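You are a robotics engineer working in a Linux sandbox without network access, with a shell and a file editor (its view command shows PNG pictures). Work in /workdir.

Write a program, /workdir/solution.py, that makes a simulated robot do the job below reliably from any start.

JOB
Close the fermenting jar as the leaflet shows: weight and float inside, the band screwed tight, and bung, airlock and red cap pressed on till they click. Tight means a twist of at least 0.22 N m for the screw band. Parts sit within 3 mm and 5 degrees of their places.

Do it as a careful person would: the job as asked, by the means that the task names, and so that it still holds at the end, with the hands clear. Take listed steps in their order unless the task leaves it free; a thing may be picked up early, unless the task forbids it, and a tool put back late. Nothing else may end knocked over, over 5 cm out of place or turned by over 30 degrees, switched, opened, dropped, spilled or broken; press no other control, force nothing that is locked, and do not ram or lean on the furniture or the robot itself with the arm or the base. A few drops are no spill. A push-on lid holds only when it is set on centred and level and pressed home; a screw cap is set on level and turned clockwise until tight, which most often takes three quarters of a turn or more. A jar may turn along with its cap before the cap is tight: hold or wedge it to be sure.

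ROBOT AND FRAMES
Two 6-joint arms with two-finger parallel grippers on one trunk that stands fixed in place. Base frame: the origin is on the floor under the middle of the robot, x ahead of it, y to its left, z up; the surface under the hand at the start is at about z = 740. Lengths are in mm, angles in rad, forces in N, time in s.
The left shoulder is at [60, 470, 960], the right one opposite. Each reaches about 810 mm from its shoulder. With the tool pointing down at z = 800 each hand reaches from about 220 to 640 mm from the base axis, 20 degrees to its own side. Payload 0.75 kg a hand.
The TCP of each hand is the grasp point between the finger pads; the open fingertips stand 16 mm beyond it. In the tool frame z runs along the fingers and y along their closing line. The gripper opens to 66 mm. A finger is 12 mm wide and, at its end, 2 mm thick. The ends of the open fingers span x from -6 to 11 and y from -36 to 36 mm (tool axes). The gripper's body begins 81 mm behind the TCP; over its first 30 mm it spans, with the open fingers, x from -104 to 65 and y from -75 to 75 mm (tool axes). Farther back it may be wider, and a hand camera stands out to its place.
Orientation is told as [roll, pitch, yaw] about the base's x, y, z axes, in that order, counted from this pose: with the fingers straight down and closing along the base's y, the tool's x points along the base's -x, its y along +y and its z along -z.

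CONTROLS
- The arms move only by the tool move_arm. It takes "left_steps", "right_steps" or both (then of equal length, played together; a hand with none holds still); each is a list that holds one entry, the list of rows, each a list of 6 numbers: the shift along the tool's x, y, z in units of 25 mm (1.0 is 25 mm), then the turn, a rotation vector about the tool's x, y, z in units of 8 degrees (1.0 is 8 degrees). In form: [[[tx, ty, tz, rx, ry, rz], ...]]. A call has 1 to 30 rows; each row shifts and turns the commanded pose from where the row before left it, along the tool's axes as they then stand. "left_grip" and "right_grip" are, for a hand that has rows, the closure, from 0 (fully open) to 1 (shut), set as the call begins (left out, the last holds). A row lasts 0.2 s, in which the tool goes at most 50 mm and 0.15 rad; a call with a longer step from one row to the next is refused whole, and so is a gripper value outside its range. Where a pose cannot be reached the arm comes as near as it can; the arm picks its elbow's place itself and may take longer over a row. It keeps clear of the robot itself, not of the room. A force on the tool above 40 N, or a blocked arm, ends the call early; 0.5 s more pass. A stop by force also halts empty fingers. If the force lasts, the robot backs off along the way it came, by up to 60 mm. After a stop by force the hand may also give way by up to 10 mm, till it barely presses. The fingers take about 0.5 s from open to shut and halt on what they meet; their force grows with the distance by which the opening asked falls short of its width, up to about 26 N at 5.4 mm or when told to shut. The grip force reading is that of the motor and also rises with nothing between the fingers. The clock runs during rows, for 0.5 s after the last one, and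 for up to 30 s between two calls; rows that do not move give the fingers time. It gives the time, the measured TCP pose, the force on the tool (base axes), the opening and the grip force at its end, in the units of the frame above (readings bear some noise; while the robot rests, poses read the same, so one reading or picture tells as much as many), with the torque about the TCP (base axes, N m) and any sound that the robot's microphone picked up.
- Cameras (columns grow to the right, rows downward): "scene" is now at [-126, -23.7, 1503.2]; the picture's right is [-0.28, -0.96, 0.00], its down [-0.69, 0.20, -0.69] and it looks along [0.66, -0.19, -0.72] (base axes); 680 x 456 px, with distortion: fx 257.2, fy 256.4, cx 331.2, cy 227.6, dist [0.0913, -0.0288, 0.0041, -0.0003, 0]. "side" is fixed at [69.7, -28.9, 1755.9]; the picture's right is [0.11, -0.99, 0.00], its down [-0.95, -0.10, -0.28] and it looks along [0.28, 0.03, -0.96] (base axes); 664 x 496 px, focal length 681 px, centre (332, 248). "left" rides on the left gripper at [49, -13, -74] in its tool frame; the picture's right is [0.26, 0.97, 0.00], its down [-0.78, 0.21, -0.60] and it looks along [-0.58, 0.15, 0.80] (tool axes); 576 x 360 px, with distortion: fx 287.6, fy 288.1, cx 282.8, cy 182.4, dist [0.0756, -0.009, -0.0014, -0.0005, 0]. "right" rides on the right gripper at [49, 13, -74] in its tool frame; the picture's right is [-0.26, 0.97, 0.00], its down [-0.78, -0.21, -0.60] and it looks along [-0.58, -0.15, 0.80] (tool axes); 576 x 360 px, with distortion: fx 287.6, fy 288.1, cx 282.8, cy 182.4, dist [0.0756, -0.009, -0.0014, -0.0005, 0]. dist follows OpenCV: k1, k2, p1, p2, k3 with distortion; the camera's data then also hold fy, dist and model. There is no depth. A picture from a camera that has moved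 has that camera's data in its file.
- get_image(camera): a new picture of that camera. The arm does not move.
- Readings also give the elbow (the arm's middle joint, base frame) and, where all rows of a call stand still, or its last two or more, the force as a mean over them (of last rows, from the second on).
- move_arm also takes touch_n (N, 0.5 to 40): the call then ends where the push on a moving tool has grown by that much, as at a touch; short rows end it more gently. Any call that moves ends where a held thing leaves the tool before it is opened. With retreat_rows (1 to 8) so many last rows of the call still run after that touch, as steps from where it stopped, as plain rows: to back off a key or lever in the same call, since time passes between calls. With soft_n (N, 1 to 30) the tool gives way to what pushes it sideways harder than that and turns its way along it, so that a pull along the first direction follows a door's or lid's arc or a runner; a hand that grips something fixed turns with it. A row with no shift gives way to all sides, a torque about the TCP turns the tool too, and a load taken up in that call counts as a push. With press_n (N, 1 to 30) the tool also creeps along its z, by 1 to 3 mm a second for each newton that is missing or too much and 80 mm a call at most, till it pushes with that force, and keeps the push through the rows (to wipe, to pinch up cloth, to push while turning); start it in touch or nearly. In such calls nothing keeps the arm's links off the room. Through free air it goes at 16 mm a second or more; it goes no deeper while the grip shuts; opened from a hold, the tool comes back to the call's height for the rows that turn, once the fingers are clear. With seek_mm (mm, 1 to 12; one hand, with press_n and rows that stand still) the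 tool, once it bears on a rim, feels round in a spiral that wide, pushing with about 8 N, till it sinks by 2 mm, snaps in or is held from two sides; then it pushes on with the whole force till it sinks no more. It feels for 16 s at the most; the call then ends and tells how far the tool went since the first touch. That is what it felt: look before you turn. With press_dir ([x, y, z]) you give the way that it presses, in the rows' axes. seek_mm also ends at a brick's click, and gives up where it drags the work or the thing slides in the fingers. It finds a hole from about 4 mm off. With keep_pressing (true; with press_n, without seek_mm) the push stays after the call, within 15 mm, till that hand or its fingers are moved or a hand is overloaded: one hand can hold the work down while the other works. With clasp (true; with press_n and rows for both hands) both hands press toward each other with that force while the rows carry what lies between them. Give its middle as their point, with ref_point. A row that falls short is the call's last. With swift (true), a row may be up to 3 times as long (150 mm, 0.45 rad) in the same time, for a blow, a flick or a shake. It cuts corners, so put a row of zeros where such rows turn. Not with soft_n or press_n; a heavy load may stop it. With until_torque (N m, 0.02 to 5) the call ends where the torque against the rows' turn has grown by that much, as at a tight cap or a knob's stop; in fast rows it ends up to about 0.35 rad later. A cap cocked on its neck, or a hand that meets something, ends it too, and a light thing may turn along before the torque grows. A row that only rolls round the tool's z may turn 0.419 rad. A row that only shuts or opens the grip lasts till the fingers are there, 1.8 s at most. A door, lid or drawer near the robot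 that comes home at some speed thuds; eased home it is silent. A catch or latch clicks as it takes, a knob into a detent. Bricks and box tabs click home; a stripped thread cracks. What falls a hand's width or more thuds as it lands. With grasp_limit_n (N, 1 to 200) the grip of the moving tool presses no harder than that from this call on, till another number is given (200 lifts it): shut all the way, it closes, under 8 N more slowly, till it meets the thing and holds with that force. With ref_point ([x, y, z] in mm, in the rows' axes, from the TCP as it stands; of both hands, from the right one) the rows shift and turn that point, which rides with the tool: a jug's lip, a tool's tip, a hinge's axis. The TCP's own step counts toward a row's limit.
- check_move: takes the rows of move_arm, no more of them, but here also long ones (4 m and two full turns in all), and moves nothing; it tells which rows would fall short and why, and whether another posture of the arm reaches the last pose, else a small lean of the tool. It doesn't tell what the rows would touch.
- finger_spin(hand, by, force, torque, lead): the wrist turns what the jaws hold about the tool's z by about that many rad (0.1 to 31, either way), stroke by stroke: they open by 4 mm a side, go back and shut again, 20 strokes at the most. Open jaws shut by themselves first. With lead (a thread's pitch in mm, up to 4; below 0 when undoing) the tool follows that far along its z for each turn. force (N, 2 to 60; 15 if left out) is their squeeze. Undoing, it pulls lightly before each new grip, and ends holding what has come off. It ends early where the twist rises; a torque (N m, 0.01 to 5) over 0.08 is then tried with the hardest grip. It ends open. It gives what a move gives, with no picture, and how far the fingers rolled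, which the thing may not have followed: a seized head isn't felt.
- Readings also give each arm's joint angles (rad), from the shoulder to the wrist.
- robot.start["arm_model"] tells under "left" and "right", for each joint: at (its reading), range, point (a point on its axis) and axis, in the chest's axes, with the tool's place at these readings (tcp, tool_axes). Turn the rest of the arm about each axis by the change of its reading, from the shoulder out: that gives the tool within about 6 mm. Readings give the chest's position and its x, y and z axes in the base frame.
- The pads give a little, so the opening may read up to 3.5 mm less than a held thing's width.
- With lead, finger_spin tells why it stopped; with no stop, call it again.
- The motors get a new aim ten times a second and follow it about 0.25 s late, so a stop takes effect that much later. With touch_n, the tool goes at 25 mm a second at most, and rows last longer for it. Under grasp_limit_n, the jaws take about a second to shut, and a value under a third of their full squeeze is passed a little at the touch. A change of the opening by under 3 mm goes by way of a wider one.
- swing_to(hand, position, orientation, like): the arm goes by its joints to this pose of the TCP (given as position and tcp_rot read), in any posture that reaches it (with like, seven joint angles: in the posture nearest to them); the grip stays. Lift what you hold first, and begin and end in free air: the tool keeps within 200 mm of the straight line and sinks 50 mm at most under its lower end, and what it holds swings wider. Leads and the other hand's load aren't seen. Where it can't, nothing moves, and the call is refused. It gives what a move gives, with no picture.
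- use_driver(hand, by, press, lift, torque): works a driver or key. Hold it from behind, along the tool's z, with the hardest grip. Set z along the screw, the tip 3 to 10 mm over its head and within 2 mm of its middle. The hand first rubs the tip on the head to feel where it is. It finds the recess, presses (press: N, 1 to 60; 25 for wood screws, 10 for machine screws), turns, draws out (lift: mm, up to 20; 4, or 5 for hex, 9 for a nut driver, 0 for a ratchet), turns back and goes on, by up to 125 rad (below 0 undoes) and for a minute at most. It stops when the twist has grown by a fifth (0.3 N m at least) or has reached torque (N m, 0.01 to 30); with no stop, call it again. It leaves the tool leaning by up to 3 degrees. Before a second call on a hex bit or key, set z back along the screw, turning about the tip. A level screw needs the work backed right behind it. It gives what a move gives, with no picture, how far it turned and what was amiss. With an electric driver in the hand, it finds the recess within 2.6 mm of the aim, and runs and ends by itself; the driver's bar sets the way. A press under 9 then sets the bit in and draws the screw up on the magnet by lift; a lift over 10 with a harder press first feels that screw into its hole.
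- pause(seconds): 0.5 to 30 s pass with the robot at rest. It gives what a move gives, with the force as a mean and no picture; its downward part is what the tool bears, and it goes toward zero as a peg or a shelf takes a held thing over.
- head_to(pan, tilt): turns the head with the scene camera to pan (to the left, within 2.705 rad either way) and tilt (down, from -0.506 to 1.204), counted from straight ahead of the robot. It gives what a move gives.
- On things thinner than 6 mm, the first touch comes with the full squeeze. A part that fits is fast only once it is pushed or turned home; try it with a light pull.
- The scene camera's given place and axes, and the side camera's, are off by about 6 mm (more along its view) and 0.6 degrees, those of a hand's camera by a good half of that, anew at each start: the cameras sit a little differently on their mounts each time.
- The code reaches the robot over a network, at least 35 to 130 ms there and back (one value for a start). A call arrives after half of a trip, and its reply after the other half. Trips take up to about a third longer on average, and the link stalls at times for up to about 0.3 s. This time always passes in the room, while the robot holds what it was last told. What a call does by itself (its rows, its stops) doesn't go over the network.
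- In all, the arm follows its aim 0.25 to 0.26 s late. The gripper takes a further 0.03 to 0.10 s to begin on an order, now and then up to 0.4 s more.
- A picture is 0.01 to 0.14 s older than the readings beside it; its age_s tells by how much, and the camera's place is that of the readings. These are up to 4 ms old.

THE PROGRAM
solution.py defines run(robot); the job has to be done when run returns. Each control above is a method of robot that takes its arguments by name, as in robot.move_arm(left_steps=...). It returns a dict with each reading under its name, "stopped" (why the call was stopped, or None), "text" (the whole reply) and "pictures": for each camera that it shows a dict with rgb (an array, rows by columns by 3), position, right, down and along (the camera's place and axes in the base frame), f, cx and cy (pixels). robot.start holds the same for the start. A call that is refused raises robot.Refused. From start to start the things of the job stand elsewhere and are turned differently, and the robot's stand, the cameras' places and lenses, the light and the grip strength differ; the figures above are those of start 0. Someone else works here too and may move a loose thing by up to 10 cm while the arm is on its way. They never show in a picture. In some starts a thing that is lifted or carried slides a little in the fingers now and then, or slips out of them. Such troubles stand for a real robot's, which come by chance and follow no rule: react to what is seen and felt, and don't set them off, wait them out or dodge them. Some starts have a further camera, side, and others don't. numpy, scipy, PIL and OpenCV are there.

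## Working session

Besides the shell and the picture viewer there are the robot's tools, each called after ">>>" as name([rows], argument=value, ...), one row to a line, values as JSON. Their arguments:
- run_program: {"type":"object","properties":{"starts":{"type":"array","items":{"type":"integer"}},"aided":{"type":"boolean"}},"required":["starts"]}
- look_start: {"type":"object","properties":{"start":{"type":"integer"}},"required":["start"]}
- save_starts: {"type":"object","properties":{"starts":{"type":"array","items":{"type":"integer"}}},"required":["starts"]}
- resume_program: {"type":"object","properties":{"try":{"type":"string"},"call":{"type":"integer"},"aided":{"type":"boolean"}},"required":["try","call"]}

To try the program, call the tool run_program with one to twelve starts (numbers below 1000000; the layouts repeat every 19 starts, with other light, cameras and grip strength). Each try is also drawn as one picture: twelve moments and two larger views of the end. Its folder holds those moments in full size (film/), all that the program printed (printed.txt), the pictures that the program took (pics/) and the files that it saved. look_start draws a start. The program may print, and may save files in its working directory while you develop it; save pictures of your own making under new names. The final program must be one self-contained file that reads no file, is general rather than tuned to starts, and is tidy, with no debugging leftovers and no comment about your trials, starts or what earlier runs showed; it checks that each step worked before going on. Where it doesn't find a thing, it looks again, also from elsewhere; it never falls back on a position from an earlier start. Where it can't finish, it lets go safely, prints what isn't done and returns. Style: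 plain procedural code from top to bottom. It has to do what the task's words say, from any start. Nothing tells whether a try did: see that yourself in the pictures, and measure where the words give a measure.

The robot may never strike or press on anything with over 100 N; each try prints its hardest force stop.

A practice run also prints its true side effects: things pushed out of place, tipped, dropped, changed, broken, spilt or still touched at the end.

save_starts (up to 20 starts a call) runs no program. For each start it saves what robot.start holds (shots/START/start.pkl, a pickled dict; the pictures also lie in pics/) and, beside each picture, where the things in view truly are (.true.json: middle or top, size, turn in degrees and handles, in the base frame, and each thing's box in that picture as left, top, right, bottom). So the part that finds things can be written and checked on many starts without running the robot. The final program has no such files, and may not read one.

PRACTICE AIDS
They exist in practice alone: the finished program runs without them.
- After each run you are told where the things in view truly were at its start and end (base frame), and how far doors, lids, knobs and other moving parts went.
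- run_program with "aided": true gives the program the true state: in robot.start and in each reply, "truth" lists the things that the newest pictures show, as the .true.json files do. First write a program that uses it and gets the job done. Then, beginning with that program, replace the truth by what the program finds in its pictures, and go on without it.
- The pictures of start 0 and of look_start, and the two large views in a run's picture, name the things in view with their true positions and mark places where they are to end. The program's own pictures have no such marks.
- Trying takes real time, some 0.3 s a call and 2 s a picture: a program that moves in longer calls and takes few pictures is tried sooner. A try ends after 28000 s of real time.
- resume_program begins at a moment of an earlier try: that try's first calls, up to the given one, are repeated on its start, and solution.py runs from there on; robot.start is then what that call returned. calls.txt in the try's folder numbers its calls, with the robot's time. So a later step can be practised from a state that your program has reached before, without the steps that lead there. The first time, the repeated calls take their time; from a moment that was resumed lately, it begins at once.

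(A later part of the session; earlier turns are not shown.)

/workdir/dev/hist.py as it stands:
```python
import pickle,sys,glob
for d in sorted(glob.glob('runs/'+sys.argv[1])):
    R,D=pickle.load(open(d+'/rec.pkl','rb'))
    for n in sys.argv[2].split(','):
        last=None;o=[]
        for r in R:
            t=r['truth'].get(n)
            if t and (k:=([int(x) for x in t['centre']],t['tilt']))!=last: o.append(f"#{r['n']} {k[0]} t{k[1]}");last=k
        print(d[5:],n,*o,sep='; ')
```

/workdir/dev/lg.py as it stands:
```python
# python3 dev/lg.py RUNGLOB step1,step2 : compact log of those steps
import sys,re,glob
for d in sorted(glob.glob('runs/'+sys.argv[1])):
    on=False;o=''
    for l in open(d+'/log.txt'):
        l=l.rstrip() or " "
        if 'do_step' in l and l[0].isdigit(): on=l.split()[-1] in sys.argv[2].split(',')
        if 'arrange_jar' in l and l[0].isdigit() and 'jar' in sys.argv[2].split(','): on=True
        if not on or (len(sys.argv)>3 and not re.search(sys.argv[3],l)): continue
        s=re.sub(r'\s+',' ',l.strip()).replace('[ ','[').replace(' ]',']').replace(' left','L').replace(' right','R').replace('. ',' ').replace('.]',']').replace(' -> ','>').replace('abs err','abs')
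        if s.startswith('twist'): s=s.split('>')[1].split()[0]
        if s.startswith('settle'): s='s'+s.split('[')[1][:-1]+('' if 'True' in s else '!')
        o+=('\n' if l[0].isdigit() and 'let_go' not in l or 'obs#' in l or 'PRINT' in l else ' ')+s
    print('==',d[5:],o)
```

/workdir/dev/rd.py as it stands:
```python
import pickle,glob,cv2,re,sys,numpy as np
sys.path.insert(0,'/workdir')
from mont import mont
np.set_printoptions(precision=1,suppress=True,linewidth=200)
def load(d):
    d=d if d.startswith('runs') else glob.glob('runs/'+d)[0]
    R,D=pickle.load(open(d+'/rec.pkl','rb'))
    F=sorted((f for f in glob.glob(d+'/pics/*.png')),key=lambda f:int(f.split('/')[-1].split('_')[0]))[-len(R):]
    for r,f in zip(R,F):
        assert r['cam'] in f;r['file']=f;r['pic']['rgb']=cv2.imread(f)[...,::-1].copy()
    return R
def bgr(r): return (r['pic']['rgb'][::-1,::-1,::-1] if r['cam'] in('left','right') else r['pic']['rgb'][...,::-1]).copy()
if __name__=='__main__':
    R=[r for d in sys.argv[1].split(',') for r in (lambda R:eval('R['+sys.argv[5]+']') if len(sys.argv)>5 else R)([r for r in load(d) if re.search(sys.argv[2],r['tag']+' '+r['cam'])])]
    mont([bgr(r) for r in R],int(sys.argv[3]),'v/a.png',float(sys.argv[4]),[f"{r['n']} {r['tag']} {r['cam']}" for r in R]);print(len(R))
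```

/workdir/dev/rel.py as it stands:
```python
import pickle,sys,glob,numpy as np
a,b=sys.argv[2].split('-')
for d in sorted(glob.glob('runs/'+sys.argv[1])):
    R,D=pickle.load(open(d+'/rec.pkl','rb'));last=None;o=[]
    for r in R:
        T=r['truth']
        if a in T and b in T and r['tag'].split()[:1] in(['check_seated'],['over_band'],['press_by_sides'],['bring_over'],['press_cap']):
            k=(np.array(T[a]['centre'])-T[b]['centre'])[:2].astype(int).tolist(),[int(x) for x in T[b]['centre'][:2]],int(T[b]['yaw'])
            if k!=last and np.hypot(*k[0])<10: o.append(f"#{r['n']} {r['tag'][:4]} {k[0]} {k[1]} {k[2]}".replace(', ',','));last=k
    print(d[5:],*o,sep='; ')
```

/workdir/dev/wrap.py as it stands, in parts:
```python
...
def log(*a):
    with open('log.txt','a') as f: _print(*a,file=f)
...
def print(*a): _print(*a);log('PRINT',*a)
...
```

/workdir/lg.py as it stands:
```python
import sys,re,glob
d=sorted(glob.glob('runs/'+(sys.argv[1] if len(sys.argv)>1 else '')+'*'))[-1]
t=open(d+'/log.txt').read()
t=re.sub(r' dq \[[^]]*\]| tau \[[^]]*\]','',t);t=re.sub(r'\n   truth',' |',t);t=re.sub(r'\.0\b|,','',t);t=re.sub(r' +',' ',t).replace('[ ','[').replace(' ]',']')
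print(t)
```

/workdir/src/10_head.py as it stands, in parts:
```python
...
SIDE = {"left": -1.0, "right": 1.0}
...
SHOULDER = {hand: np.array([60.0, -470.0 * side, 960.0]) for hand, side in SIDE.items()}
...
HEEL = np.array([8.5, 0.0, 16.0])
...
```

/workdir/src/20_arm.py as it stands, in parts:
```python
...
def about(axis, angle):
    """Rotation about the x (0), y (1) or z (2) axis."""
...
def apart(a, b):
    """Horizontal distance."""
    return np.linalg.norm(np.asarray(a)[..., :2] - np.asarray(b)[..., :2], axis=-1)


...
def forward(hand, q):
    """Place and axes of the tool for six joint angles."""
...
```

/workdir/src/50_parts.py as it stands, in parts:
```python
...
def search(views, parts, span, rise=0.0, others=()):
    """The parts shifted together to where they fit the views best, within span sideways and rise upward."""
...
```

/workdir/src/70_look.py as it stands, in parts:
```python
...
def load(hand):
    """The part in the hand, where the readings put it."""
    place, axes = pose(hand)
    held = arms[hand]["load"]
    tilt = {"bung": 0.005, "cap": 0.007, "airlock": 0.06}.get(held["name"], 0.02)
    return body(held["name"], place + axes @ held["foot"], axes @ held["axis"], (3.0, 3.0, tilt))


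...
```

```bash
cd /workdir && python3 dev/lg.py '045_start[0138]' cap | cut -c1-330 | sed 's/ja[0-9]* we[0-9]* li[0-9]* ba[0-9]* //' | head -90
```

```text
== 045_start0 
982 #573 do_step cap
982 #573 inspectR cap 0.60 -0.00 saw [287.8 -194.7 756.6] ax [0.0, 0.0, 1.0] m 0.64 c 0.00 mid [287.8 -194.7 762.6] TRUE [290.0, -198.0, 764.0] t0
987 #576 pickR cap 0.60 -0.00 s1 lowerR>0.11 [2] [-2.2 -0.3 0.7] gripR 0 200>36.40 [1]
996 #582 insertR cap
996 #582 bring_overR cap
obs#587 bu68 ai72 fl87 ca46 cap-airlock [-10.1 -35 104.7] tilt [-0.1 0] TRUE [-10 -36 104] tilt 3 abs [-1.2 3.4 -3.5] s1 s3
obs#594 bu68 ai72 fl83 ca50 cap-airlock [1 -0 79.7] tilt [-0.3 0.3] TRUE [0 -1 79] tilt 3 abs [-1.6 2.6 -4] s5 >>> pop lowerR>7.34 [1] [3 8.9 2.1] s2
obs#605 bu68 ai70 fl85 ca68 cap-airlock [-0.4 -0.3 81.1] tilt [-0.3 0.4] TRUE [-1 0 80] tilt 3 abs [-1.7 2.7 -4] s5 lowerR>-0.08 [3] [-1.6 -2.5 -2.4] lowerR>-0.58 [0] [-1.6 -2.5 -2.4] 1034 #613 let_goR gripR 54>54.20 [1]
1037 #615 is_seatedR cap
obs#618 bu67 ai67 fl85 ca77 cap-airlock [-0 0.4 68.7] tilt [-0.5 -0.1] TRUE [0 0 69] tilt 0 abs [-1.4 2.5 -3.9]
1039 #618 press_by_sides bung
obs#622 bu80 ai65 fl63 ca73 cap-airlock [-0 0.4 69] tilt [-0 0] TRUE [0 0 69] tilt 0 abs [-0.9 3.3 -3.2] s5 gripR 0 6>22.60 [1] >>> snap lowerR>10.78 [3] [0.2 -4.8 0.2] gripR 66.00>65.60 [1]
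1066 #635 press_by_sides airlock
obs#639 bu67 ai61 fl79 ca65 cap-airlock [0.2 0.2 69] tilt [0.2 0.2] TRUE [0 0 69] tilt 0 abs [-1 3.5 -3] s8! gripR 0 6>31.60 [1] >>> pop lowerR>11.74 [3] [-0.3 2.4 -0.5] gripR 66.00>66.00 [1]
1096 #655 press_by_sides bung
obs#659 bu79 ai71 fl69 ca75 cap-airlock [-0.1 0.7 68.8] tilt [0 -0.2] TRUE [0 1 69] tilt 0 abs [-0.6 3.5 -3] s2 gripR 0 6>22.40 [1] >>> snap lowerR>11.91 [1] [-1 -4 -0.6] gripR 66.00>66.00 [1]
1116 #667 press_by_sides airlock
obs#671 bu69 ai62 fl72 ca67 cap-airlock [-0.1 0.1 69.1] tilt [0.2 0.3] TRUE [0 0 69] tilt 0 abs [-1.1 3.3 -3.2] s1 gripR 0 6>31.60 [1] >>> pop lowerR>11.61 [4] [0.1 3.4 -0.2] gripR 66.00>66.00 [1]
1138 #681 press_by_sides bung
obs#685 bu80 ai70 fl70 ca76 cap-airlock [-0.2 0.4 68.7] tilt [-0 -0.2] TRUE [0 0 69] tilt 0 abs [-0.9 3.1 -2.8] s2 gripR 0 6>22.20 [1] >>> snap lowerR>10.64 [2] [0.8 1.7 0.3] gripR 66.00>65.60 [1]
1159 #694 press_by_sides airlock
obs#698 bu68 ai64 fl75 ca70 cap-airlock [-0.4 0.1 69] tilt [0.1 0.2] TRUE [0 0 69] tilt 0 abs [-0.9 3.6 -2.8] s3 gripR 0 6>31.20 [1] >>> pop lowerR>11.75 [2] [0 -1.6 0.5] gripR 66.00>66.00 [1]
1182 #708 press_by_sides bung
obs#712 bu80 ai68 fl72 ca75 cap-airlock [-0.3 0.7 68.9] tilt [0.1 -0.1] TRUE [0 0 69] tilt 0 abs [-0.6 3.2 -2.9] s3 gripR 0 6>21.80 [1] >>> snap lowerR>12.03 [1] [-1 -4.5 0.2] gripR 66.00>66.00 [1]
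1203 #721 press_by_sides airlock
obs#725 bu70 ai65 fl77 ca69 cap-airlock [-0.2 -0.2 69.1] tilt [0.2 0.3] TRUE [0 0 69] tilt 0 abs [-0.8 3.5 -2.8] s2 gripR 0 6>31.20 [1] lowerR>11.97 [4] [-0.6 -2.2 0.6] gripR 66.00>66.00 [1]
1226 #736 press_cap
obs#740 bu62 ai60 fl88 ca76 cap-airlock [-0.3 -0 69] tilt [-0.6 0.6] TRUE [0 0 69] tilt 0 abs [-0.1 0.6 -2.4] s0 s1 s1 >>> snap
PRINT Trouble: not all of these have clicked: bung, airlock, cap
1239 #745 take_stock
1246 #747 survey ()
1246 #747 arrange_jar
1246 #747 do_step cap END 1246 real 1838
== 045_start1 
493 #337 do_step cap
493 #337 inspectR cap 0.50 0.00 saw [329 -188.2 756.1] ax [0.0, -0.0, 1.0] m 0.69 c 0.00 mid [329 -188.2 762.1] TRUE [330.0, -186.0, 764.0] t0
499 #340 pickR cap 0.50 0.00 s1 lowerR>-0.78 [2] [0.5 1.2 -1.9] gripR 0 200>36.40 [1]
508 #346 insertR cap
508 #346 bring_overR cap
obs#350 bu72 ai66 fl73 ca71 cap-airlock [-16.9 -30.5 104.7] tilt [0.1 0.4] TRUE [-17 -30 105] tilt 0 abs [-1.6 0.5 -2.9] s1 s5
obs#359 bu72 ai62 fl62 ca67 cap-airlock [0.3 0.3 79.6] tilt [-0 0.1] TRUE [0 1 80] tilt 0 abs [-1.6 0.4 -3] s1 lowerR>-1.24 [5] [0.5 -0.1 -2.3] lowerR>-1.74 [0] [0.5 -0.1 -2.3] 531 #365 let_goR gripR 54>54.30 [1]
534 #367 is_seatedR cap
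obs#370 bu68 ai57 fl70 ca73 cap-airlock [0.5 -0.6 68.7] tilt [-0.3 -0.5] TRUE [0 0 69] tilt 0 abs [-1.7 0.7 -2.9]
536 #370 press_cap
obs#374 bu69 ai65 fl80 ca78 cap-airlock [0.7 -0 68.7] tilt [1 -0.2] TRUE [0 0 69] tilt 0 abs [1 -1.2 -2.1] s1 s1 s1 >>> snap END 558 real 886
== 045_start3 
503 #337 do_step cap
503 #337 inspectR cap 0.70 0.00 saw [350.5 -275.2 756.3] ax [-0.0, -0.0, 1.0] m 0.69 c 0.00 mid [350.5 -275.2 762.3] TRUE [348.0, -268.0, 764.0] t0
509 #340 pickR cap 0.70 0.00 s1 lowerR>-1.67 [2] [1.8 -0.7 -3] gripR 0 200>36.90 [1]
518 #346 insertR cap
518 #346 bring_overR cap
obs#350 bu65 ai81 fl86 ca72 cap-airlock [-17.7 -36 104.5] tilt [0 0.3] TRUE [-17 -35 104] tilt 1 abs [0.6 -3.8 -1.2] s0 s1
obs#354 bu72 ai76 fl69 ca72 cap-airlock [1.1 2.1 80.8] tilt [-0.2 -0.7] TRUE [1 2 80] tilt 1 abs [0.3 -5 -1.4] s2 lowerR>0.07 [3] [-2.5 -4 -1.8] lowerR>-0.43 [0] [-2.5 -4 -1.8] 536 #359 let_goR gripR 54>53.80 [1]
539 #361 is_seatedR cap
obs#364 bu69 ai72 fl81 ca82 cap-airlock [0.1 0.1 68.7] tilt [-0.5 0.1] TRUE [0 0 69] tilt 0 abs [0.9 -4.1 -1.4]
541 #364 press_cap
obs#368 bu67 ai65 fl89 ca80 cap-airlock [-0.1 0.2 69.2] tilt [0.2 -0.7] TRUE [0 0 69] tilt 0 abs [3.6 -5.4 -2.6] s0 s1 s1 >>> pop
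555 #373 press_by_sides bung
obs#377 bu70 ai78 fl82 ca82 cap-airlock [-0.2 0.7 68.5] tilt [-0 0.5] TRUE [0 0 69] tilt 0 abs [2.9 -6.6 -0.7] s6 gripL 0 6>22.40 [1] >>> snap lowerL>12.10 [1] [-0.3 2.1 -0.1] gripL 66.00>65.80 [1]
581 #389 press_by_sides airlock
obs#393 bu73 ai70 fl83 ca80 cap-airlock [-0.3 1 68.8] tilt [0 0.5] TRUE [0 0 69] tilt 0 abs [4.6 -5.5 -0.9] s3 gripL 0 6>31.20 [1] lowerL>11.30 [4] [-0.3 1.8 2.9] gripL 66.00>66.00 [1]
606 #405 press_cap
obs#408 bu61 ai70 fl88 ca83 cap-airlock [-0.6 0.2 69.1] tilt [-0.2 -1] TRUE [0 0 69] tilt 0 abs [3.6 -5.7 -2.7] s1 s0 s1 >>> pop
616 #413 press_by_sides bung
obs#417 bu74 ai75 fl84 ca81 cap-airlock [-0 0.5 68.5] tilt [0.2 0.5] TRUE [1 -1 69] tilt 0 abs [2.6 -7 -0.8] s1 gripL 0 6>22.40 [1] >>> snap lowerL>11.38 [1] [-1.8 2.6 -0.2] gripL 66.00>66.00 [1]
637 #424 press_by_sides airlock
obs#428 bu72 ai71 fl81 ca77 cap-airlock [-0.5 -0.4 69.1] tilt [0 0.4] TRUE [0 0 69] tilt 0 abs [3.2 -5.9 -1] s6 gripL 0 6>31.20 [1] >>> pop lowerL>12.02 [1] [-2.2 1.3 -0.2] gripL 66.00>66.00 [1]
662 #440 press_by_sides bung
obs#444 bu73 ai75 fl81 ca85 cap-airlock [0 0 68.6] tilt [0.3 0.5] TRUE [0 0 69] tilt 0 abs [2.1 -5.8 -0.9] s8! gripL 0 6>22.40 [1] >>> snap lowerL>11.32 [1] [1.9 0.3 -0.3] gripL 66.00>66.00 [1]
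689 #458 press_by_sides airlock
obs#462 bu75 ai71 fl84 ca83 cap-airlock [0.2 0.8 68.7] tilt [0.3 0.6] TRUE [-1 0 69] tilt 0 abs [2.1 -6.1 -1] s1 gripL 0 6>31.20 [1] >>> pop lowerL>11.59 [4] [1 0.2 3.1] gripL 66.00>66.00 [1]
712 #472 press_by_sides bung
obs#476 bu72 ai76 fl74 ca81 cap-airlock [0.4 0.3 68.5] tilt [0.1 0.4] TRUE [0 1 69] tilt 0 abs [1.5 -5.6 -0.9] s0 gripL 0 6>22.10 [1] >>> snap lowerL>10.82 [1] [-1.1 3.3 -0.1] gripL 66.00>66.00 [1]
PRINT Trouble: not all of these have clicked: bung, airlock, cap
730 #482 take_stock
738 #484 survey ()
738 #484 arrange_jar
738 #484 do_step cap
738 #484 press_cap
obs#488 bu62 ai66 fl79 ca86 cap-airlock [-0.4 0.2 68.9] tilt [0.1 -1.1] TRUE [0 0 69] tilt 0 abs [2.7 -5.9 -2.3] s0 s1 s1 >>> snap END 761 real 1067
== 045_start8 
589 #393 do_step cap
589 #393 inspectR cap 0.70 0.00 saw [324 -194.2 756.7] ax [-0.0, -0.0, 1.0] m 0.70 c 0.00 mid [324 -194.2 762.7] TRUE [320.0, -193.0, 764.0] t0
594 #396 pickR cap 0.70 0.00 s1 lowerR>-0.83 [3] [-1.9 -1.7 -6.4] gripR 0 200>36.50 [1]
604 #403 insertR cap
604 #403 bring_overR cap
obs#408 bu69 ai86 fl90 ca56 cap-airlock [-7.6 -28.1 109] tilt [-0.2 -0] TRUE [-7 -27 110] tilt 1 abs [4.2 -2 -1.9] s1 s3
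obs#415 bu71 ai82 fl88 ca74 cap-airlock [1.2 0.3 80.1] tilt [0.2 0.6] TRUE [1 0 80] tilt 0 abs [3.7 -2.3 -2.2] s8! lowerR>-1.04 [6] [3.4 5.7 0.6] lowerR>-1.54 [0] [3.4 5.7 0.6] 638 #429 let_goR gripR 54>53.80 [1]
641 #431 is_seatedR cap
```

```bash
cd /workdir && cat > dev/tc.py <<'E'
# taps on the cap: python3 dev/tc.py glob
exec(open('dev/off.py').read())
for d in sorted(glob.glob('runs/'+sys.argv[1])):
    R,D=pickle.load(open(d+'/rec.pkl','rb'));print('==',d)
    for h,q0,p,L,q,k,t in D:
        if t.startswith('press_cap') and k.get('learn') is False:
            P=lambda q:forward(h,q)[0]+forward(h,q)[1]@HEEL
            A=about(2,SIDE[h]*q0[0]);I=lambda x:np.round(1000*x).astype(int)
            print(h[0],'from z %.1f r %.0f'%(P(q0)[2],apart(P(q0),SHOULDER[h])),'tap',(P(p[0])-P(q0))@A,'end',(P(q)-P(q0))@A,'eq',I(q-q0),'L',I(L[:,[0,1,2,4]].T.ravel()),np.round(q,2).tolist())
E
python3 dev/tc.py '045*'; grep -A3 press_cap runs/045_start[568]/log.txt | grep obs | cut -c1-230
```

```text
== runs/045_start0
l from z 971.3 r 367 tap [ 0.1  0.  -5.9] end [0.2 0.1 1.3] eq [ 3 -1 -4 -7  5  7] L [ 5  0  1  3 -2  3 -2 -4] [1.14, -0.21, 2.11, 0.04, 0.79, 0.02]
== runs/045_start1
l from z 969.1 r 458 tap [ 0.   0.  -3.8] end [ 0.5 -0.1 -0.9] eq [-1  3  0  4 -2 -5] L [ 1 -3  5  5 -3 -1 -7 -5] [0.98, 0.09, 1.77, 0.08, 0.83, -0.07]
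== runs/045_start3
l from z 967.3 r 458 tap [ 0.  -0.  -4.5] end [ 1.4 -1.2  0.8] eq [  0   1  -3   7  -2 -12] L [ 1  1  1  1 -5 -2 -1 -2] [0.89, 0.1, 1.76, -0.02, 0.85, 0.05]
l from z 968.0 r 458 tap [ 0.1 -0.  -5.4] end [ 0.8 -0.4  0.2] eq [-1  1 -2  4 -1 -5] L [ 0 -2  4  1 -7  1 -3  0] [0.89, 0.1, 1.76, -0.03, 0.85, 0.05]
l from z 968.9 r 459 tap [ 0.1  0.  -6.1] end [ 1.  -0.5 -0.3] eq [ 2  2 -1 -4 -4  4] L [ 0 -1  4 -2 -8 -2  1  4] [0.89, 0.1, 1.77, -0.03, 0.84, 0.06]
== runs/045_start5
l from z 968.2 r 414 tap [ 0.1  0.  -4.1] end [-1.8  0.2  0.6] eq [-1 -7  6  2 -1 -5] L [ -1  -3  12  12 -10 -10   8   6] [1.01, -0.1, 2.04, 0.01, 0.67, 0.02]
== runs/045_start6
l from z 972.6 r 513 tap [ 0.1 -0.  -5.6] end [-0.6 -0.7 -3.4] eq [1 6 0 2 4 2] L [ 0 -1  7  4  0  2 -7 -7] [0.97, 0.24, 1.58, -0.0, 0.84, -0.03]
== runs/045_start8
l from z 966.0 r 480 tap [ 0.   0.  -3.4] end [0.1 0.1 0.3] eq [-1  1 -2  2  3 -1] L [ 0 -2 -2 -1  9  4 -8 -8] [0.84, 0.17, 1.66, 0.01, 0.89, -0.02]
l from z 966.3 r 481 tap [ 0.   0.1 -4.7] end [ 0.6 -1.2 -1. ] eq [ 2  5 -5  2  4  5] L [ 0 -2 -2 -1  9  4 -8 -8] [0.84, 0.18, 1.66, 0.01, 0.89, -0.02]
l from z 965.9 r 481 tap [ 0.   0.  -3.3] end [ 0.9 -0.2 -0.3] eq [ 1  2 -2 -2 -2  1] L [-3 -5 -4 -8  9 10 -8 -8] [0.84, 0.18, 1.65, 0.0, 0.9, -0.02]
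runs/045_start5/log.txt-   obs#810 ja84 we71 li76 ba89 bu66 ai53 fl76 ca83 cap-airlock [-0.1  0.3 69. ] tilt [ 0.2 -1. ] TRUE [ 0.  0. 69.] tilt 0 abs err [ 3.5  0.2 -1.4]
runs/045_start6/log.txt-   obs#354 ja75 we74 li75 ba81 bu69 ai73 fl59 ca79 cap-airlock [ 0.4  0.2 68.9] tilt [ 1.1 -0.5] TRUE [ 1.  1. 69.] tilt 0 abs err [-4.1 -1.7 -1.9]
runs/045_start8/log.txt-   obs#438 ja88 we76 li71 ba88 bu70 ai67 fl85 ca86 cap-airlock [-0.4  0.  69.2] tilt [ 0.9 -0.5] TRUE [ 0.  0. 69.] tilt 0 abs err [ 6.5 -2.7 -3.9]
runs/045_start8/log.txt-   obs#551 ja88 we76 li77 ba84 bu73 ai66 fl84 ca84 cap-airlock [ 0.4  0.2 68.9] tilt [ 1.3 -0. ] TRUE [ 1.  0. 69.] tilt 0 abs err [ 5.9 -2.7 -3.5]
```

```bash
cd /workdir && python3 dev/lg.py '045_start0' airlock | cut -c1-330 | sed 's/ja[0-9]* we[0-9]* li[0-9]* ba[0-9]* //' ; python3 dev/hist.py 045_start0 airlock | tail -22
```

```text
== 045_start0 
689 #411 do_step airlock
689 #411 inspectL airlock 0.50 -0.00 saw [437.6 140.3 738.9] ax [0.0, -0.0, 1.0] m 0.78 c 0.00 mid [437.6 140.3 776.9] TRUE [438.0, 141.0, 778.0] t0
702 #417 pickL airlock 0.50 -0.00 s1 lowerL>0.65 [7] [2.9 -0.8 -1.7] gripL 0 9>31.20 [1]
719 #428 insertL airlock
719 #428 bring_overL airlock
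obs#433 bu57 ai27 airlock-bung [-14.4 33 52.4] tilt [4.2 -6.4] TRUE [-14 32 28] tilt 2 abs [-0.7 1 -1.4]
PRINT Trouble: the airlock has shifted in the fingers
729 #433 take_stock
737 #435 survey ()
737 #435 set_downL lowerL>26.69 [2] [3.3 -4.8 2.2] 747 #439 let_goL gripL 50>50.00 [1]
751 #442 arrange_jar best_place>([208 133.1 738.8] None None) [0]
751 #442 do_step airlock
751 #442 inspectL airlock 0.50 -0.00
PRINT Trouble: the airlock is not where it should be
753 #444 take_stock
760 #446 survey () find airlock None TRUE [364.0, -102.0, 796.0] t0 find airlock [363.4 -103.1 757.5] ax [-0.0, 0.0, 1.0] m 0.66 c 0.14 mid [363.3 -103.1 795.5] TRUE [364.0, -102.0, 796.0] t0
787 #457 arrange_jar best_place>([208 133.1 738.8] None None) [0]
787 #457 do_step airlock
787 #457 inspectL airlock 0.50 0.00 saw [362.6 -102.7 757.3] ax [-0.0, 0.0, 1.0] m 0.80 c 0.00 mid [362.6 -102.7 795.3] TRUE [364.0, -102.0, 796.0] t0
798 #461 pickL airlock 0.50 0.00 s2 lowerL>0.13 [8] [-4.4 7.5 -1.6] gripL 0 9>31.00 [1]
816 #474 insertL airlock
816 #474 bring_overL airlock
obs#479 bu58 ai31 airlock-bung [-13.6 32.7 52.1] tilt [3.9 -6.9] TRUE [-13 32 45] tilt 2 abs [-0.6 1.1 -1.2]
PRINT Trouble: the airlock has shifted in the fingers
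826 #479 take_stock
835 #481 survey ()
835 #481 set_downL lowerL>10.44 [6] [-4.8 6.7 0.1] 849 #489 let_goL gripL 50>50.00 [1]
854 #492 arrange_jar best_place>([208.3 133.1 738.9] None None) [0]
854 #492 do_step airlock
854 #492 inspectL airlock 0.50 -0.01
PRINT Trouble: the airlock is not where it should be
855 #494 take_stock
862 #496 survey () find airlock [359.7 -80.3 760.6] ax [-0.02, 0.02, 1.0] m 0.71 c 0.20 mid [358.8 -79.5 798.6] TRUE [361.0, -80.0, 796.0] t0
873 #501 arrange_jar best_place>([208.3 133.1 738.9] None None) [0]
873 #501 do_step airlock
873 #501 inspectL airlock 0.50 0.02 saw [359.4 -80.7 758.7] ax [-0.02, 0.02, 1.0] m 0.70 c 0.00 mid [358.6 -79.8 796.7] TRUE [361.0, -80.0, 796.0] t0
883 #505 pickL airlock 0.50 0.02 s3 lowerL>-1.86 [7] [-4.1 5.7 -0.4] gripL 0 9>31.20 [1]
902 #518 insertL airlock
902 #518 bring_overL airlock
obs#523 bu58 ai68 airlock-bung [-14 31.2 49.7] tilt [0.7 -0.7] TRUE [-14 31 49] tilt 1 abs [-0.6 0.7 -1.6] s0 s1
obs#527 bu60 ai56 airlock-bung [-0 0.5 27.7] tilt [-0.7 1.5] TRUE [0 1 27] tilt 2 abs [-0.8 1.5 -1.4] s5 lowerL>-0.34 [3] [-0.3 0.1 -3] lowerL>-0.17 [1] [-0.3 1 -3.4] >>> snap lowerL>9.11 [2] [1.6 -0.6 -0.2] 929 #538 let_goL gripL 50>50.00 [1]
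045_start0; airlock; #4 [438, 141, 778] t0; #432 [195, 164, 942] t2; #444 [364, -102, 796] t0; #478 [196, 164, 959] t2; #494 [361, -80, 796] t0; #522 [195, 163, 962] t1; #526 [209, 133, 940] t2; #545 [209, 132, 925] t0
```

```bash
cd /workdir && for r in runs/04[2-5]*; do echo -n "$r: "; grep -A2 bring_over $r/log.txt | grep obs | sed -E 's/.* ([a-z]+)-[a-z]+ \[.*TRUE \[ *[-0-9.]+ +[-0-9.]+ +([-0-9]+)\.\] tilt ([0-9]+).*/\1 \2 t\3;/' | tr '\n' ' '; echo; done; cat runs/045_start0/calls.txt | sed -n 425,432p | cut -c1-200
```

```text
runs/042_start0: weight 165 t1; lid 165 t0; band 38 t0; 
runs/042_start12: weight 164 t0; lid 171 t1; band 45 t1; bung 49 t0; airlock 62 t1; 
runs/042_start2: weight 166 t0; lid 164 t0; band 40 t2; bung 47 t0; airlock 53 t1; float 114 t1; cap 106 t0; 
runs/042_start3: weight 170 t1; lid 167 t1; band 41 t0; bung 56 t0; bung 55 t0; 
runs/042_start4: weight 164 t0; lid 165 t1; band 35 t1; bung 52 t0; 
runs/042_start7: weight 170 t1; lid 171 t1; band 45 t1; bung 55 t1; airlock 50 t9; float 113 t1; cap 116 t2; 
runs/043_start0: 
runs/043_start3: 
runs/043_start4: 
runs/043_start7: 
runs/044_start0: 
runs/044_start7: 
runs/045_start0: weight 164 t0; lid 164 t0; band 40 t1; bung 48 t1; airlock 28 t2; airlock 45 t2; airlock 49 t1; float 104 t1; cap 104 t3; 
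runs/045_start1: weight 166 t0; lid 162 t0; band 38 t0; bung 51 t0; airlock 54 t2; float 107 t0; cap 105 t0; 
runs/045_start3: weight 166 t0; lid 166 t1; band 38 t3; bung 49 t0; airlock 48 t1; float 107 t0; cap 104 t1; 
runs/045_start5: weight 165 t4; weight 163 t0; lid 164 t1; band 41 t0; bung 49 t0; airlock 54 t0; airlock 50 t5; float 106 t1; cap 108 t0; 
runs/045_start6: weight 165 t0; lid 165 t1; band 41 t0; bung 48 t0; airlock 53 t0; float 106 t1; cap 109 t0; 
runs/045_start8: weight 162 t0; lid 167 t0; band 40 t0; bung 42 t1; airlock 56 t0; float 103 t0; cap 110 t1; 
425 713.4 s move_arm
426 714.6 s move_arm
427 717.6 s move_arm
428 719.0 s move_arm
429 721.4 s move_arm
430 724.3 s move_arm
431 728.7 s move_arm
432 728.8 s get_image
```

```bash
cd /workdir && cat > dev/tw.py <<'E'
import sys,re,glob
for d in sorted(glob.glob('runs/'+sys.argv[1])):
    o=''
    for l in open(d+'/log.txt'):
        if 'touch_band' in l and l[0].isdigit(): o+='\n  '+' '.join(l.split()[3:])+': '
        m=re.search(r'twist \w+ (\S+) (\S+) -> (\S+) \[\d\] \[(.*)\]',l)
        if m and float(m[1])>0 and float(m[3])>0.12: o+=f"{m[3][1:]}({','.join('%.0f'%float(x) for x in m[4].split())}) "
        if m and float(m[1])<0: o+='push '+m[2]
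    print(d[5:],o)
E
python3 dev/tw.py '045*' | cut -c1-230; python3 dev/tw.py '042*' | cut -c1-230; grep -n -i "band" runs/045_start1/*.txt | grep -v "^runs/045_start1/log" | head; ls runs/045_start1
```

```text
045_start0 
  left -2.90: push 20
  left -2.90: .27(-3,5,22) .36(1,-1,26) .30(-0,3,24) .31(5,0,27) .27(5,1,24) .31(-1,13,20) .30(10,0,22) .22(4,3,18) .27(5,2,19) .28(4,0,19) .26(3,0,17) push 26
  left -2.90: .27(-2,-1,26) .40(-5,-1,27) .33(-4,-8,29) push 32
  left -2.90: .18(4,4,16) .20(4,-2,14) .20(1,-9,15) .23(-4,-4,21) push 20
  left -2.90: 
  left -2.90: .19(5,2,17) .21(2,-1,14) .24(-4,-3,14) .21(-4,-8,21) push 20
  left -2.90: 
  left -2.90: .21(7,4,19) .25(4,-3,13) .30(5,-8,17) .15(-1,-5,28) push 20
  left -2.90: .15(1,2,25) .28(5,0,24) .25(6,3,20) .16(7,-0,19) .24(6,-2,19) .14(5,-5,19) .15(6,-1,17) .26(8,-3,17) .48(9,-8,16) .21(7,-10,16) .24(4,-9,18) .16(3,-9,23) .21(-0,-10,24) .22(-2,-8,25) .33(-3,-8,29) .33(-6,-5,32) push 
045_start1 
  left -2.90: push 20
  left -2.90: .18(3,-2,25) .39(3,-4,25) .39(-3,3,24) push 26
045_start3 
  left -2.90: push 20
  left -2.90: .13(0,-0,23) .41(1,-2,24) .46(-3,2,22) push 26
045_start5 
  left -2.90: push 20
  left -2.90: .14(1,-1,14) .17(-1,-0,13) .15(2,-6,18) .16(2,-1,18) .18(5,-1,18) .20(3,2,17) .18(7,1,16) .14(-1,9,13) .18(5,1,14) .20(4,0,14) .21(-2,5,10) .21(4,-3,14) push 26
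  left -2.90: .31(-6,5,26) .29(-4,-0,28) .38(6,-17,32) .39(1,-13,34) push 32
  left -2.90: .34(4,-2,19) .26(-4,6,15) .25(-3,6,18) .26(6,1,17) .19(-2,3,13) push 20
  left -2.90: .22(6,-9,26) .24(5,-14,25) .32(5,-15,27) .33(-8,-3,24) .40(-4,-7,31) push 26
  left -2.90: .22(-1,9,14) .26(5,-2,15) .26(3,-9,17) .23(-1,-10,21) push 20
  left -2.90: 
  left -2.90: .25(1,7,15) .22(6,-4,17) .26(0,-7,16) .20(-2,-7,21) push 20
  left -2.90: 
  left -2.90: .28(8,-1,19) .30(-1,1,17) .36(0,0,19) .16(7,-3,19) .26(0,-0,17) push 20
  left -2.90: .28(3,-8,29) .40(2,-9,31) .35(-2,-10,30) push 26
045_start6 
  left -2.90: push 20
  left -2.90: .15(-2,4,22) .44(-3,3,24) .36(0,-2,28) push 26
045_start8 
  left -2.90: push 20
  left -2.90: .18(4,-4,23) .31(3,-5,25) .22(0,1,26) .25(7,-2,26) .21(-6,12,20) .24(4,5,20) .21(3,6,19) .32(10,-1,21) .23(-1,6,18) .24(5,0,18) .24(8,-5,19) push 26
  left -2.90: .26(-0,3,29) .24(4,0,32) .31(6,2,30) .32(12,-2,31) .37(13,-3,29) .31(0,6,23) .27(2,2,23) .39(8,-5,25) .36(-0,1,23) push 32
042_start0 .13(1,1,3) .16(-4,6,4) .13(-2,6,2) .40(-1,2,24) .47(-1,-1,28) 
042_start12 .15(-9,8,3) .21(2,-2,21) .32(-3,1,23) .43(8,-10,28) 
042_start2 .28(6,-8,13) .35(-6,6,18) .31(-6,4,21) .47(5,-8,29) 
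042_start3 .15(-0,0,3) .27(0,-2,21) .37(-0,-1,24) .40(-2,2,24) 
042_start4 .22(1,-2,8) .23(0,-1,6) .54(4,-9,29) .54(-1,-0,28) 
042_start7 .18(-2,2,5) .30(-1,1,22) .46(2,-4,28) .40(-3,-0,27) 
calls.txt
film
film.png
log.txt
pics
printed.txt
rec.pkl
solution.py
watchdog.txt
```

```bash
cd /workdir && python3 dev/rel.py '04[25]*' weight-jar | cut -c1-250;  python3 dev/lg.py '045*' weight 'obs#|let_go|lower' | sed -E 's/abs \[[^]]*\]//; s/lower[LR]>[-0-9.]+ \[[0-9]+\] \[[^]]*\]/lo/g' | cut -c1-200
```

```text
042_start0; #97 chec [0,1] [311,78] -8; #158 chec [0,2] [310,78] -7; #198 over [0,1] [308,81] -18; #225 over [1,1] [307,78] -53
042_start12; #71 chec [1,-1] [440,88] 105; #173 over [1,-1] [442,89] 96; #196 over [-1,-1] [441,89] 39; #231 brin [-1,-1] [436,89] 14; #260 chec [-2,-1] [437,89] 14; #325 chec [-1,-1] [437,88] 14; #345 brin [0,-2] [410,116] 16
042_start2; #88 chec [1,-1] [419,68] -64; #161 chec [1,-1] [419,67] -65; #196 over [1,-1] [421,69] -72; #248 over [1,-2] [425,69] -87; #279 brin [0,-2] [422,71] -112; #301 chec [0,-1] [422,71] -112; #340 brin [0,-2] [422,71] -112; #366 chec [0,-1] [4
042_start3; #98 chec [1,0] [346,114] -114; #220 over [3,1] [346,115] -118; #253 over [1,-6] [353,110] 111; #289 brin [-2,-5] [353,114] 87; #524 brin [-1,-5] [353,114] 87
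042_start4; #91 chec [2,-1] [312,61] 25; #187 over [2,-1] [316,67] 22; #214 over [1,-2] [316,67] -19; #246 brin [0,-2] [315,67] -37
042_start7; #85 chec [1,-1] [334,184] 33; #173 chec [0,-2] [334,184] 33; #206 over [0,-1] [332,185] 8; #234 over [-1,-1] [334,187] -45; #277 brin [-1,0] [334,189] -72; #321 chec [0,-2] [335,189] -73; #357 brin [1,-2] [336,189] -72; #440 brin [2,-2] [
045_start0; #101 brin [-1,0] [310,83] -7; #131 brin [0,0] [310,83] -7; #393 brin [2,-3] [209,132] 178; #697 pres [2,-3] [209,132] 177
045_start1; #111 brin [1,0] [302,73] -163; #237 brin [0,0] [301,75] 170; #312 brin [0,0] [301,75] 169
045_start3; #111 brin [0,-1] [347,112] -115; #242 brin [0,-2] [349,114] -145; #392 pres [0,-1] [349,114] -145; #487 pres [-1,0] [350,114] -146
045_start5; #165 brin [0,0] [415,69] 153; #515 brin [1,-2] [276,111] -31; #561 brin [1,-2] [276,111] -30
045_start6; #117 brin [0,-1] [352,48] 105; #232 brin [-1,0] [352,50] 82; #301 brin [0,0] [352,50] 82
045_start8; #116 brin [0,0] [403,104] 57; #294 brin [-1,-3] [378,107] -151; #334 brin [-1,-2] [378,107] -151; #471 pres [0,-2] [378,107] -151; #550 pres [0,-1] [379,107] -151
== 045_start0  lo
obs#70 ja80 we72 weight-jar [-12.9 -30.6 163.4] tilt [-0.3 0.3] TRUE [-13 -31 164] tilt 0 
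obs#75 ja68 we74 weight-jar [0 -1.1 140.2] tilt [-0.4 -0.8] TRUE [0 -1 139] tilt 1  lo lo 136 #83 let_goR
obs#89 ja70 we85 weight-jar [-0.5 0.5 99] tilt [-0.1 -0.1] TRUE [-1 0 99] tilt 0 
== 045_start1  lo
obs#77 ja48 we69 weight-jar [-16.7 -29.1 164.1] tilt [-0.3 -0.1] TRUE [-16 -29 166] tilt 0 
obs#83 ja55 we72 weight-jar [0.6 0.3 141.7] tilt [-0.3 -0.6] TRUE [1 0 141] tilt 1  lo lo 148 #90 let_goR
obs#96 ja72 we85 weight-jar [-0.1 1.1 100] tilt [0 0.4] TRUE [1 0 99] tilt 0 
== 045_start3  lo
obs#69 ja73 we66 weight-jar [-20.4 27.3 168.7] tilt [-0 0.3] TRUE [-20 27 166] tilt 0 
obs#74 ja86 we75 weight-jar [-0.1 -0.1 138.9] tilt [-0.9 0.5] TRUE [0 0 136] tilt 1  lo lo 138 #84 let_goL
obs#90 ja79 we86 weight-jar [0.4 -1 100.5] tilt [0.1 -0.1] TRUE [0 -1 99] tilt 0 
== 045_start5  lo
obs#70 ja78 we67 weight-jar [-21 21.7 169.3] tilt [-0.5 0.1] TRUE [-22 21 165] tilt 4 
obs#75 ja95 we77 weight-jar [0 0.1 138.3] tilt [-1.5 1.4] TRUE [-1 0 134] tilt 5  lo lo 154 #98 let_goL
obs#104 ja85 we87 weight-jar [3.4 -2.9 101] tilt [-0.2 -0.3] TRUE [3 -3 99] tilt 0 
obs#110 ja86 we88 weight-jar [3.4 -2.8 100.8] tilt [-0.1 -0.3] TRUE [3 -3 99] tilt 0  lo
obs#128 ja92 we78 weight-jar [-23.1 26 165.3] tilt [-0.3 -0.5] TRUE [-23 26 163] tilt 0 
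obs#133 ja94 we80 weight-jar [-0.1 0.7 139.4] tilt [-1.1 0.9] TRUE [0 1 137] tilt 2  lo lo 224 #146 let_goL
obs#152 ja88 we88 weight-jar [0.4 0.4 100.3] tilt [-0.1 -0.3] TRUE [0 0 99] tilt 0 
== 045_start6  lo
obs#80 ja68 we74 weight-jar [-14 -26.7 165.5] tilt [0 0.2] TRUE [-13 -28 165] tilt 0 
obs#86 ja69 we79 weight-jar [0.7 0.4 138.4] tilt [-1.1 -1.4] TRUE [1 0 136] tilt 2  lo lo 155 #99 let_goR
obs#105 ja71 we79 weight-jar [0 0.2 100.2] tilt [-0.1 0.4] TRUE [0 -1 99] tilt 0 
== 045_start8  lo lo
obs#71 ja81 we75 weight-jar [-20.7 28.6 164.1] tilt [-0.1 -0.8] TRUE [-21 29 162] tilt 0 
obs#76 ja85 we80 weight-jar [-0.1 1 140.2] tilt [-1 0.9] TRUE [0 1 137] tilt 2  lo lo 156 #93 let_goL
obs#99 ja83 we94 weight-jar [0.3 -0.1 100.5] tilt [-0.1 -0.3] TRUE [0 0 99] tilt 0 
```

```bash
cd /workdir && cat > /tmp/a.py <<'E'
exec(open('dev/off.py').read())
for d in sorted(glob.glob('runs/045*')):
    R,D=pickle.load(open(d+'/rec.pkl','rb'));print(d)
    for h,q0,p,Ld,q,kw,t in D:
        dist=np.linalg.norm(forward(h,q0)[0]-forward(h,q)[0])
        if (abs(q0[5]-q[5])>1.8 and dist>30) or abs(q-p[-1])[0]>0.0085:
            print(h[0],t[:18].ljust(18),'d %.0f roll %.2f %.2f'%(dist,q0[5],q[5]),'eq',np.round(1000*(q-p[-1])).astype(int),np.round(1000*Ld[:,[0,1,2,4]].T.ravel()).astype(int),forward(h,q)[0]-forward(h,p[-1])[0],np.round(forward(h,q)[0]-forward(h,q0)[0]))
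E
python3 /tmp/a.py
```

```text
runs/045_start0
l is_seated left ban d 89 roll 2.06 0.03 eq [ 1 -1  2  1 -3  3] [ 0 -2  0 -1 -1  4  2  2] [-0.3 -0.3  0. ] [-31.  84.  -1.]
l take_stock         d 376 roll 2.93 0.03 eq [ 2 -3  0  3  5  3] [ 1 -2  1  0  3  5 -1  1] [-1.4 -0.9  0.5] [ 51. 352. 124.]
l take_stock         d 351 roll 2.92 0.04 eq [ 2  0  1 -1 -1  8] [-2 -1 -2 -4  9  9 -7 -5] [-0.1 -0.3 -0.4] [ 84. 318. 124.]
r take_stock         d 374 roll 0.04 0.04 eq [ 9  3  3 -5 -3  7] [ 4  0  2  0 -3  5 -1 -1] [ 0.2  1.4 -1.6] [ 161. -316.  120.]
l is_seated left ban d 77 roll -2.15 0.01 eq [ -6  -2  -1  11   1 -13] [-2  2 -2 -3  7  5  0 -1] [ 0.6 -0.1  1.1] [-25.  72.   9.]
r inspect right bung d 264 roll 0.03 0.06 eq [ 10   1   0 -26   0  30] [ 2  1  2  2 -7  3  0  1] [-0.7  0.8 -0.1] [  87. -244.  -52.]
l bring_over right b d 105 roll 0.01 0.00 eq [-13   2  -1  11   2 -27] [-1  2 -1 -2  7  5 -1 -1] [ 0.7  0.5 -0.2] [-46.  95.  -0.]
l inspect left airlo d 12 roll -0.00 -0.02 eq [-15  -2   4  16  -3 -28] [ 0  5 -2 -3  7  6 -1 -2] [ 0.2  0.6 -1. ] [-0.  1. 12.]
l bring_over left fl d 262 roll 0.01 0.01 eq [-11   3  -3  13  -1 -18] [-1 -3  2  1  7  4 -4 -7] [ 1.9 -0.4  0.3] [-89. 246.  -1.]
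l bring_over right c d 94 roll 0.01 0.01 eq [-12   2   1   8  -5 -17] [ 3  0  0  0  5  6 -3 -6] [ 1.2 -0.4 -0.3] [-39.  86.  -1.]
runs/045_start1
l bring_over right w d 263 roll -0.06 -0.08 eq [-13   0  -4  12   2 -13] [-3 -3 -3 -6  4  3  0 -3] [2.6 0.2 1.3] [-114. -195. -136.]
l inspect left airlo d 218 roll -0.07 -0.07 eq [-10  -5   4   7   0  -8] [ 0  0  7  7 -2 -2 -7 -5] [2.5 4.5 1.1] [218.  -3.   2.]
runs/045_start3
r inspect right cap  d 336 roll 0.03 0.05 eq [ 11  -3  -4 -15   5  21] [-1 -3  8  6 -5 -6  2  0] [-1.   1.2  1.7] [  -9. -336.    1.]
l press_by_sides air d 61 roll 0.08 0.09 eq [-10   6  -2 -44  -2  32] [-1 -5  5  2 -1  4 -5 -3] [ 1.   0.2 -1.7] [-36.  48.   9.]
l press_by_sides bun d 93 roll 0.03 0.07 eq [ -9   0   1 -21   0  10] [ 0 -2  4  1 -7  2 -3  0] [ 0.8  1.3 -0.3] [ -5.   0. -93.]
l take_stock         d 278 roll 0.04 0.06 eq [10  4 -1 -4 -9  1] [ 3 -2  5  1 -8 -2 -3  1] [ 2.1 -2.3 -0.6] [ 16. 271.  58.]
l press_cap          d 291 roll 0.06 0.05 eq [ -9  -3  -1   4   2 -15] [-1 -4  4 -2 -7 -1 -1  4] [2.2 2.3 1.3] [   2. -288.  -43.]
runs/045_start5
l take_stock         d 377 roll 2.92 0.03 eq [-2 -6 -4 -1  2 -5] [-1 -2 -1 -1 -4 -7  8  4] [0.  0.7 3. ] [-18. 355. 125.]
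l take_stock         d 361 roll 2.93 0.02 eq [-14 -12   0   2   6 -12] [ 1 -1  2  3 -7 -7  8  4] [-1.9  3.7  3.2] [ 11. 334. 135.]
l survey             d 265 roll 0.02 0.04 eq [14 -7  8 -5  5  7] [ 8  3  8  7 -7 -7  7  1] [-4.8  1.2 -0.8] [-109. -226.  -84.]
l is_seated left ban d 79 roll 2.06 0.04 eq [ 1 -9  9 -4  5  4] [  1  -3  12  12 -10 -10   8   8] [-2.   3.1 -0.6] [-31.  72.   7.]
l inspect right bung d 289 roll 0.04 0.01 eq [-23   1   5   8   4 -24] [  1  -3  12  12 -10 -10   6   7] [-0.9  4.7 -1.9] [ 84. 247. 123.]
l take_stock         d 329 roll -0.06 0.01 eq [-19  -1  11   5   3 -19] [  0  -2  12  12 -10 -10   7   7] [-2.4  4.4 -3.4] [ 54. 309. 100.]
l                    d 319 roll 0.03 0.01 eq [-17  -1  14   5  -2 -21] [ -1  -3  12  12 -10 -10   8   6] [-2.1  3.9 -4.3] [ 51. 312.  40.]
runs/045_start6
r do_step calibratio d 97 roll 0.81 0.09 eq [-9 -4  3  2 -2 -7] [-1 -1  0  0 -1  0 -1  1] [ 1.2 -1.9  0.4] [  1. -69. -68.]
r inspect right cap  d 195 roll 0.04 -0.02 eq [-11   5   4  47  -5 -60] [-1 -3 -3  3 -4  3  0  2] [ 0.2 -2.9 -1.7] [   4.   -8. -195.]
l                    d 384 roll -0.03 -0.01 eq [ 14   4 -18  -7  12   6] [ 0 -1  4  2  0  2 -8 -7] [ 1.3 -2.6  4.7] [-13. 381.  53.]
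runs/045_start8
r do_step calibratio d 289 roll -0.61 0.02 eq [12  3  2 -3 -2 16] [ 1  0  3  1 -4  1 -1  0] [-0.2  2.6 -1.6] [ -21. -274.   89.]
l inspect left weigh d 95 roll -0.01 -0.01 eq [ 9  4 -8 -1  2  5] [ 6 -1 -1  1  1  0 -2 -6] [-3.  -3.7  0.1] [ -0.  -3. -95.]
l inspect left float d 75 roll -0.03 -0.04 eq [-10   0   1  11   2 -21] [ 2  1 -4 -4  9  8 -7 -8] [ 0.5  1.4 -0.6] [ 0.  2. 75.]
l is_seated left flo d 79 roll -0.02 -0.03 eq [-10   0  -7  11   4 -19] [ 2 -1 -7 -5  6 -1 -5 -8] [2.8 0.8 2.5] [-51.  61.   1.]
l press_by_sides air d 1 roll -0.02 -0.03 eq [  9  -1  -1  19  -6 -17] [-2 -3  5  4  5 10 -8 -8] [-1.8 -3.2  1.9] [-0.  0. -1.]
l press_by_sides air d 1 roll -0.02 -0.03 eq [ 10  -2  -1  25  -5 -20] [-2 -3  5  4  5 10 -8 -8] [-2.1 -3.   2.2] [-1. -0.  0.]
l press_by_sides air d 0 roll -0.03 -0.02 eq [  9  -4  -2  16  -1 -13] [-2 -3  5  4  5 10 -8 -8] [-2.  -3.1  2.8] [ 0. -0. -0.]
```

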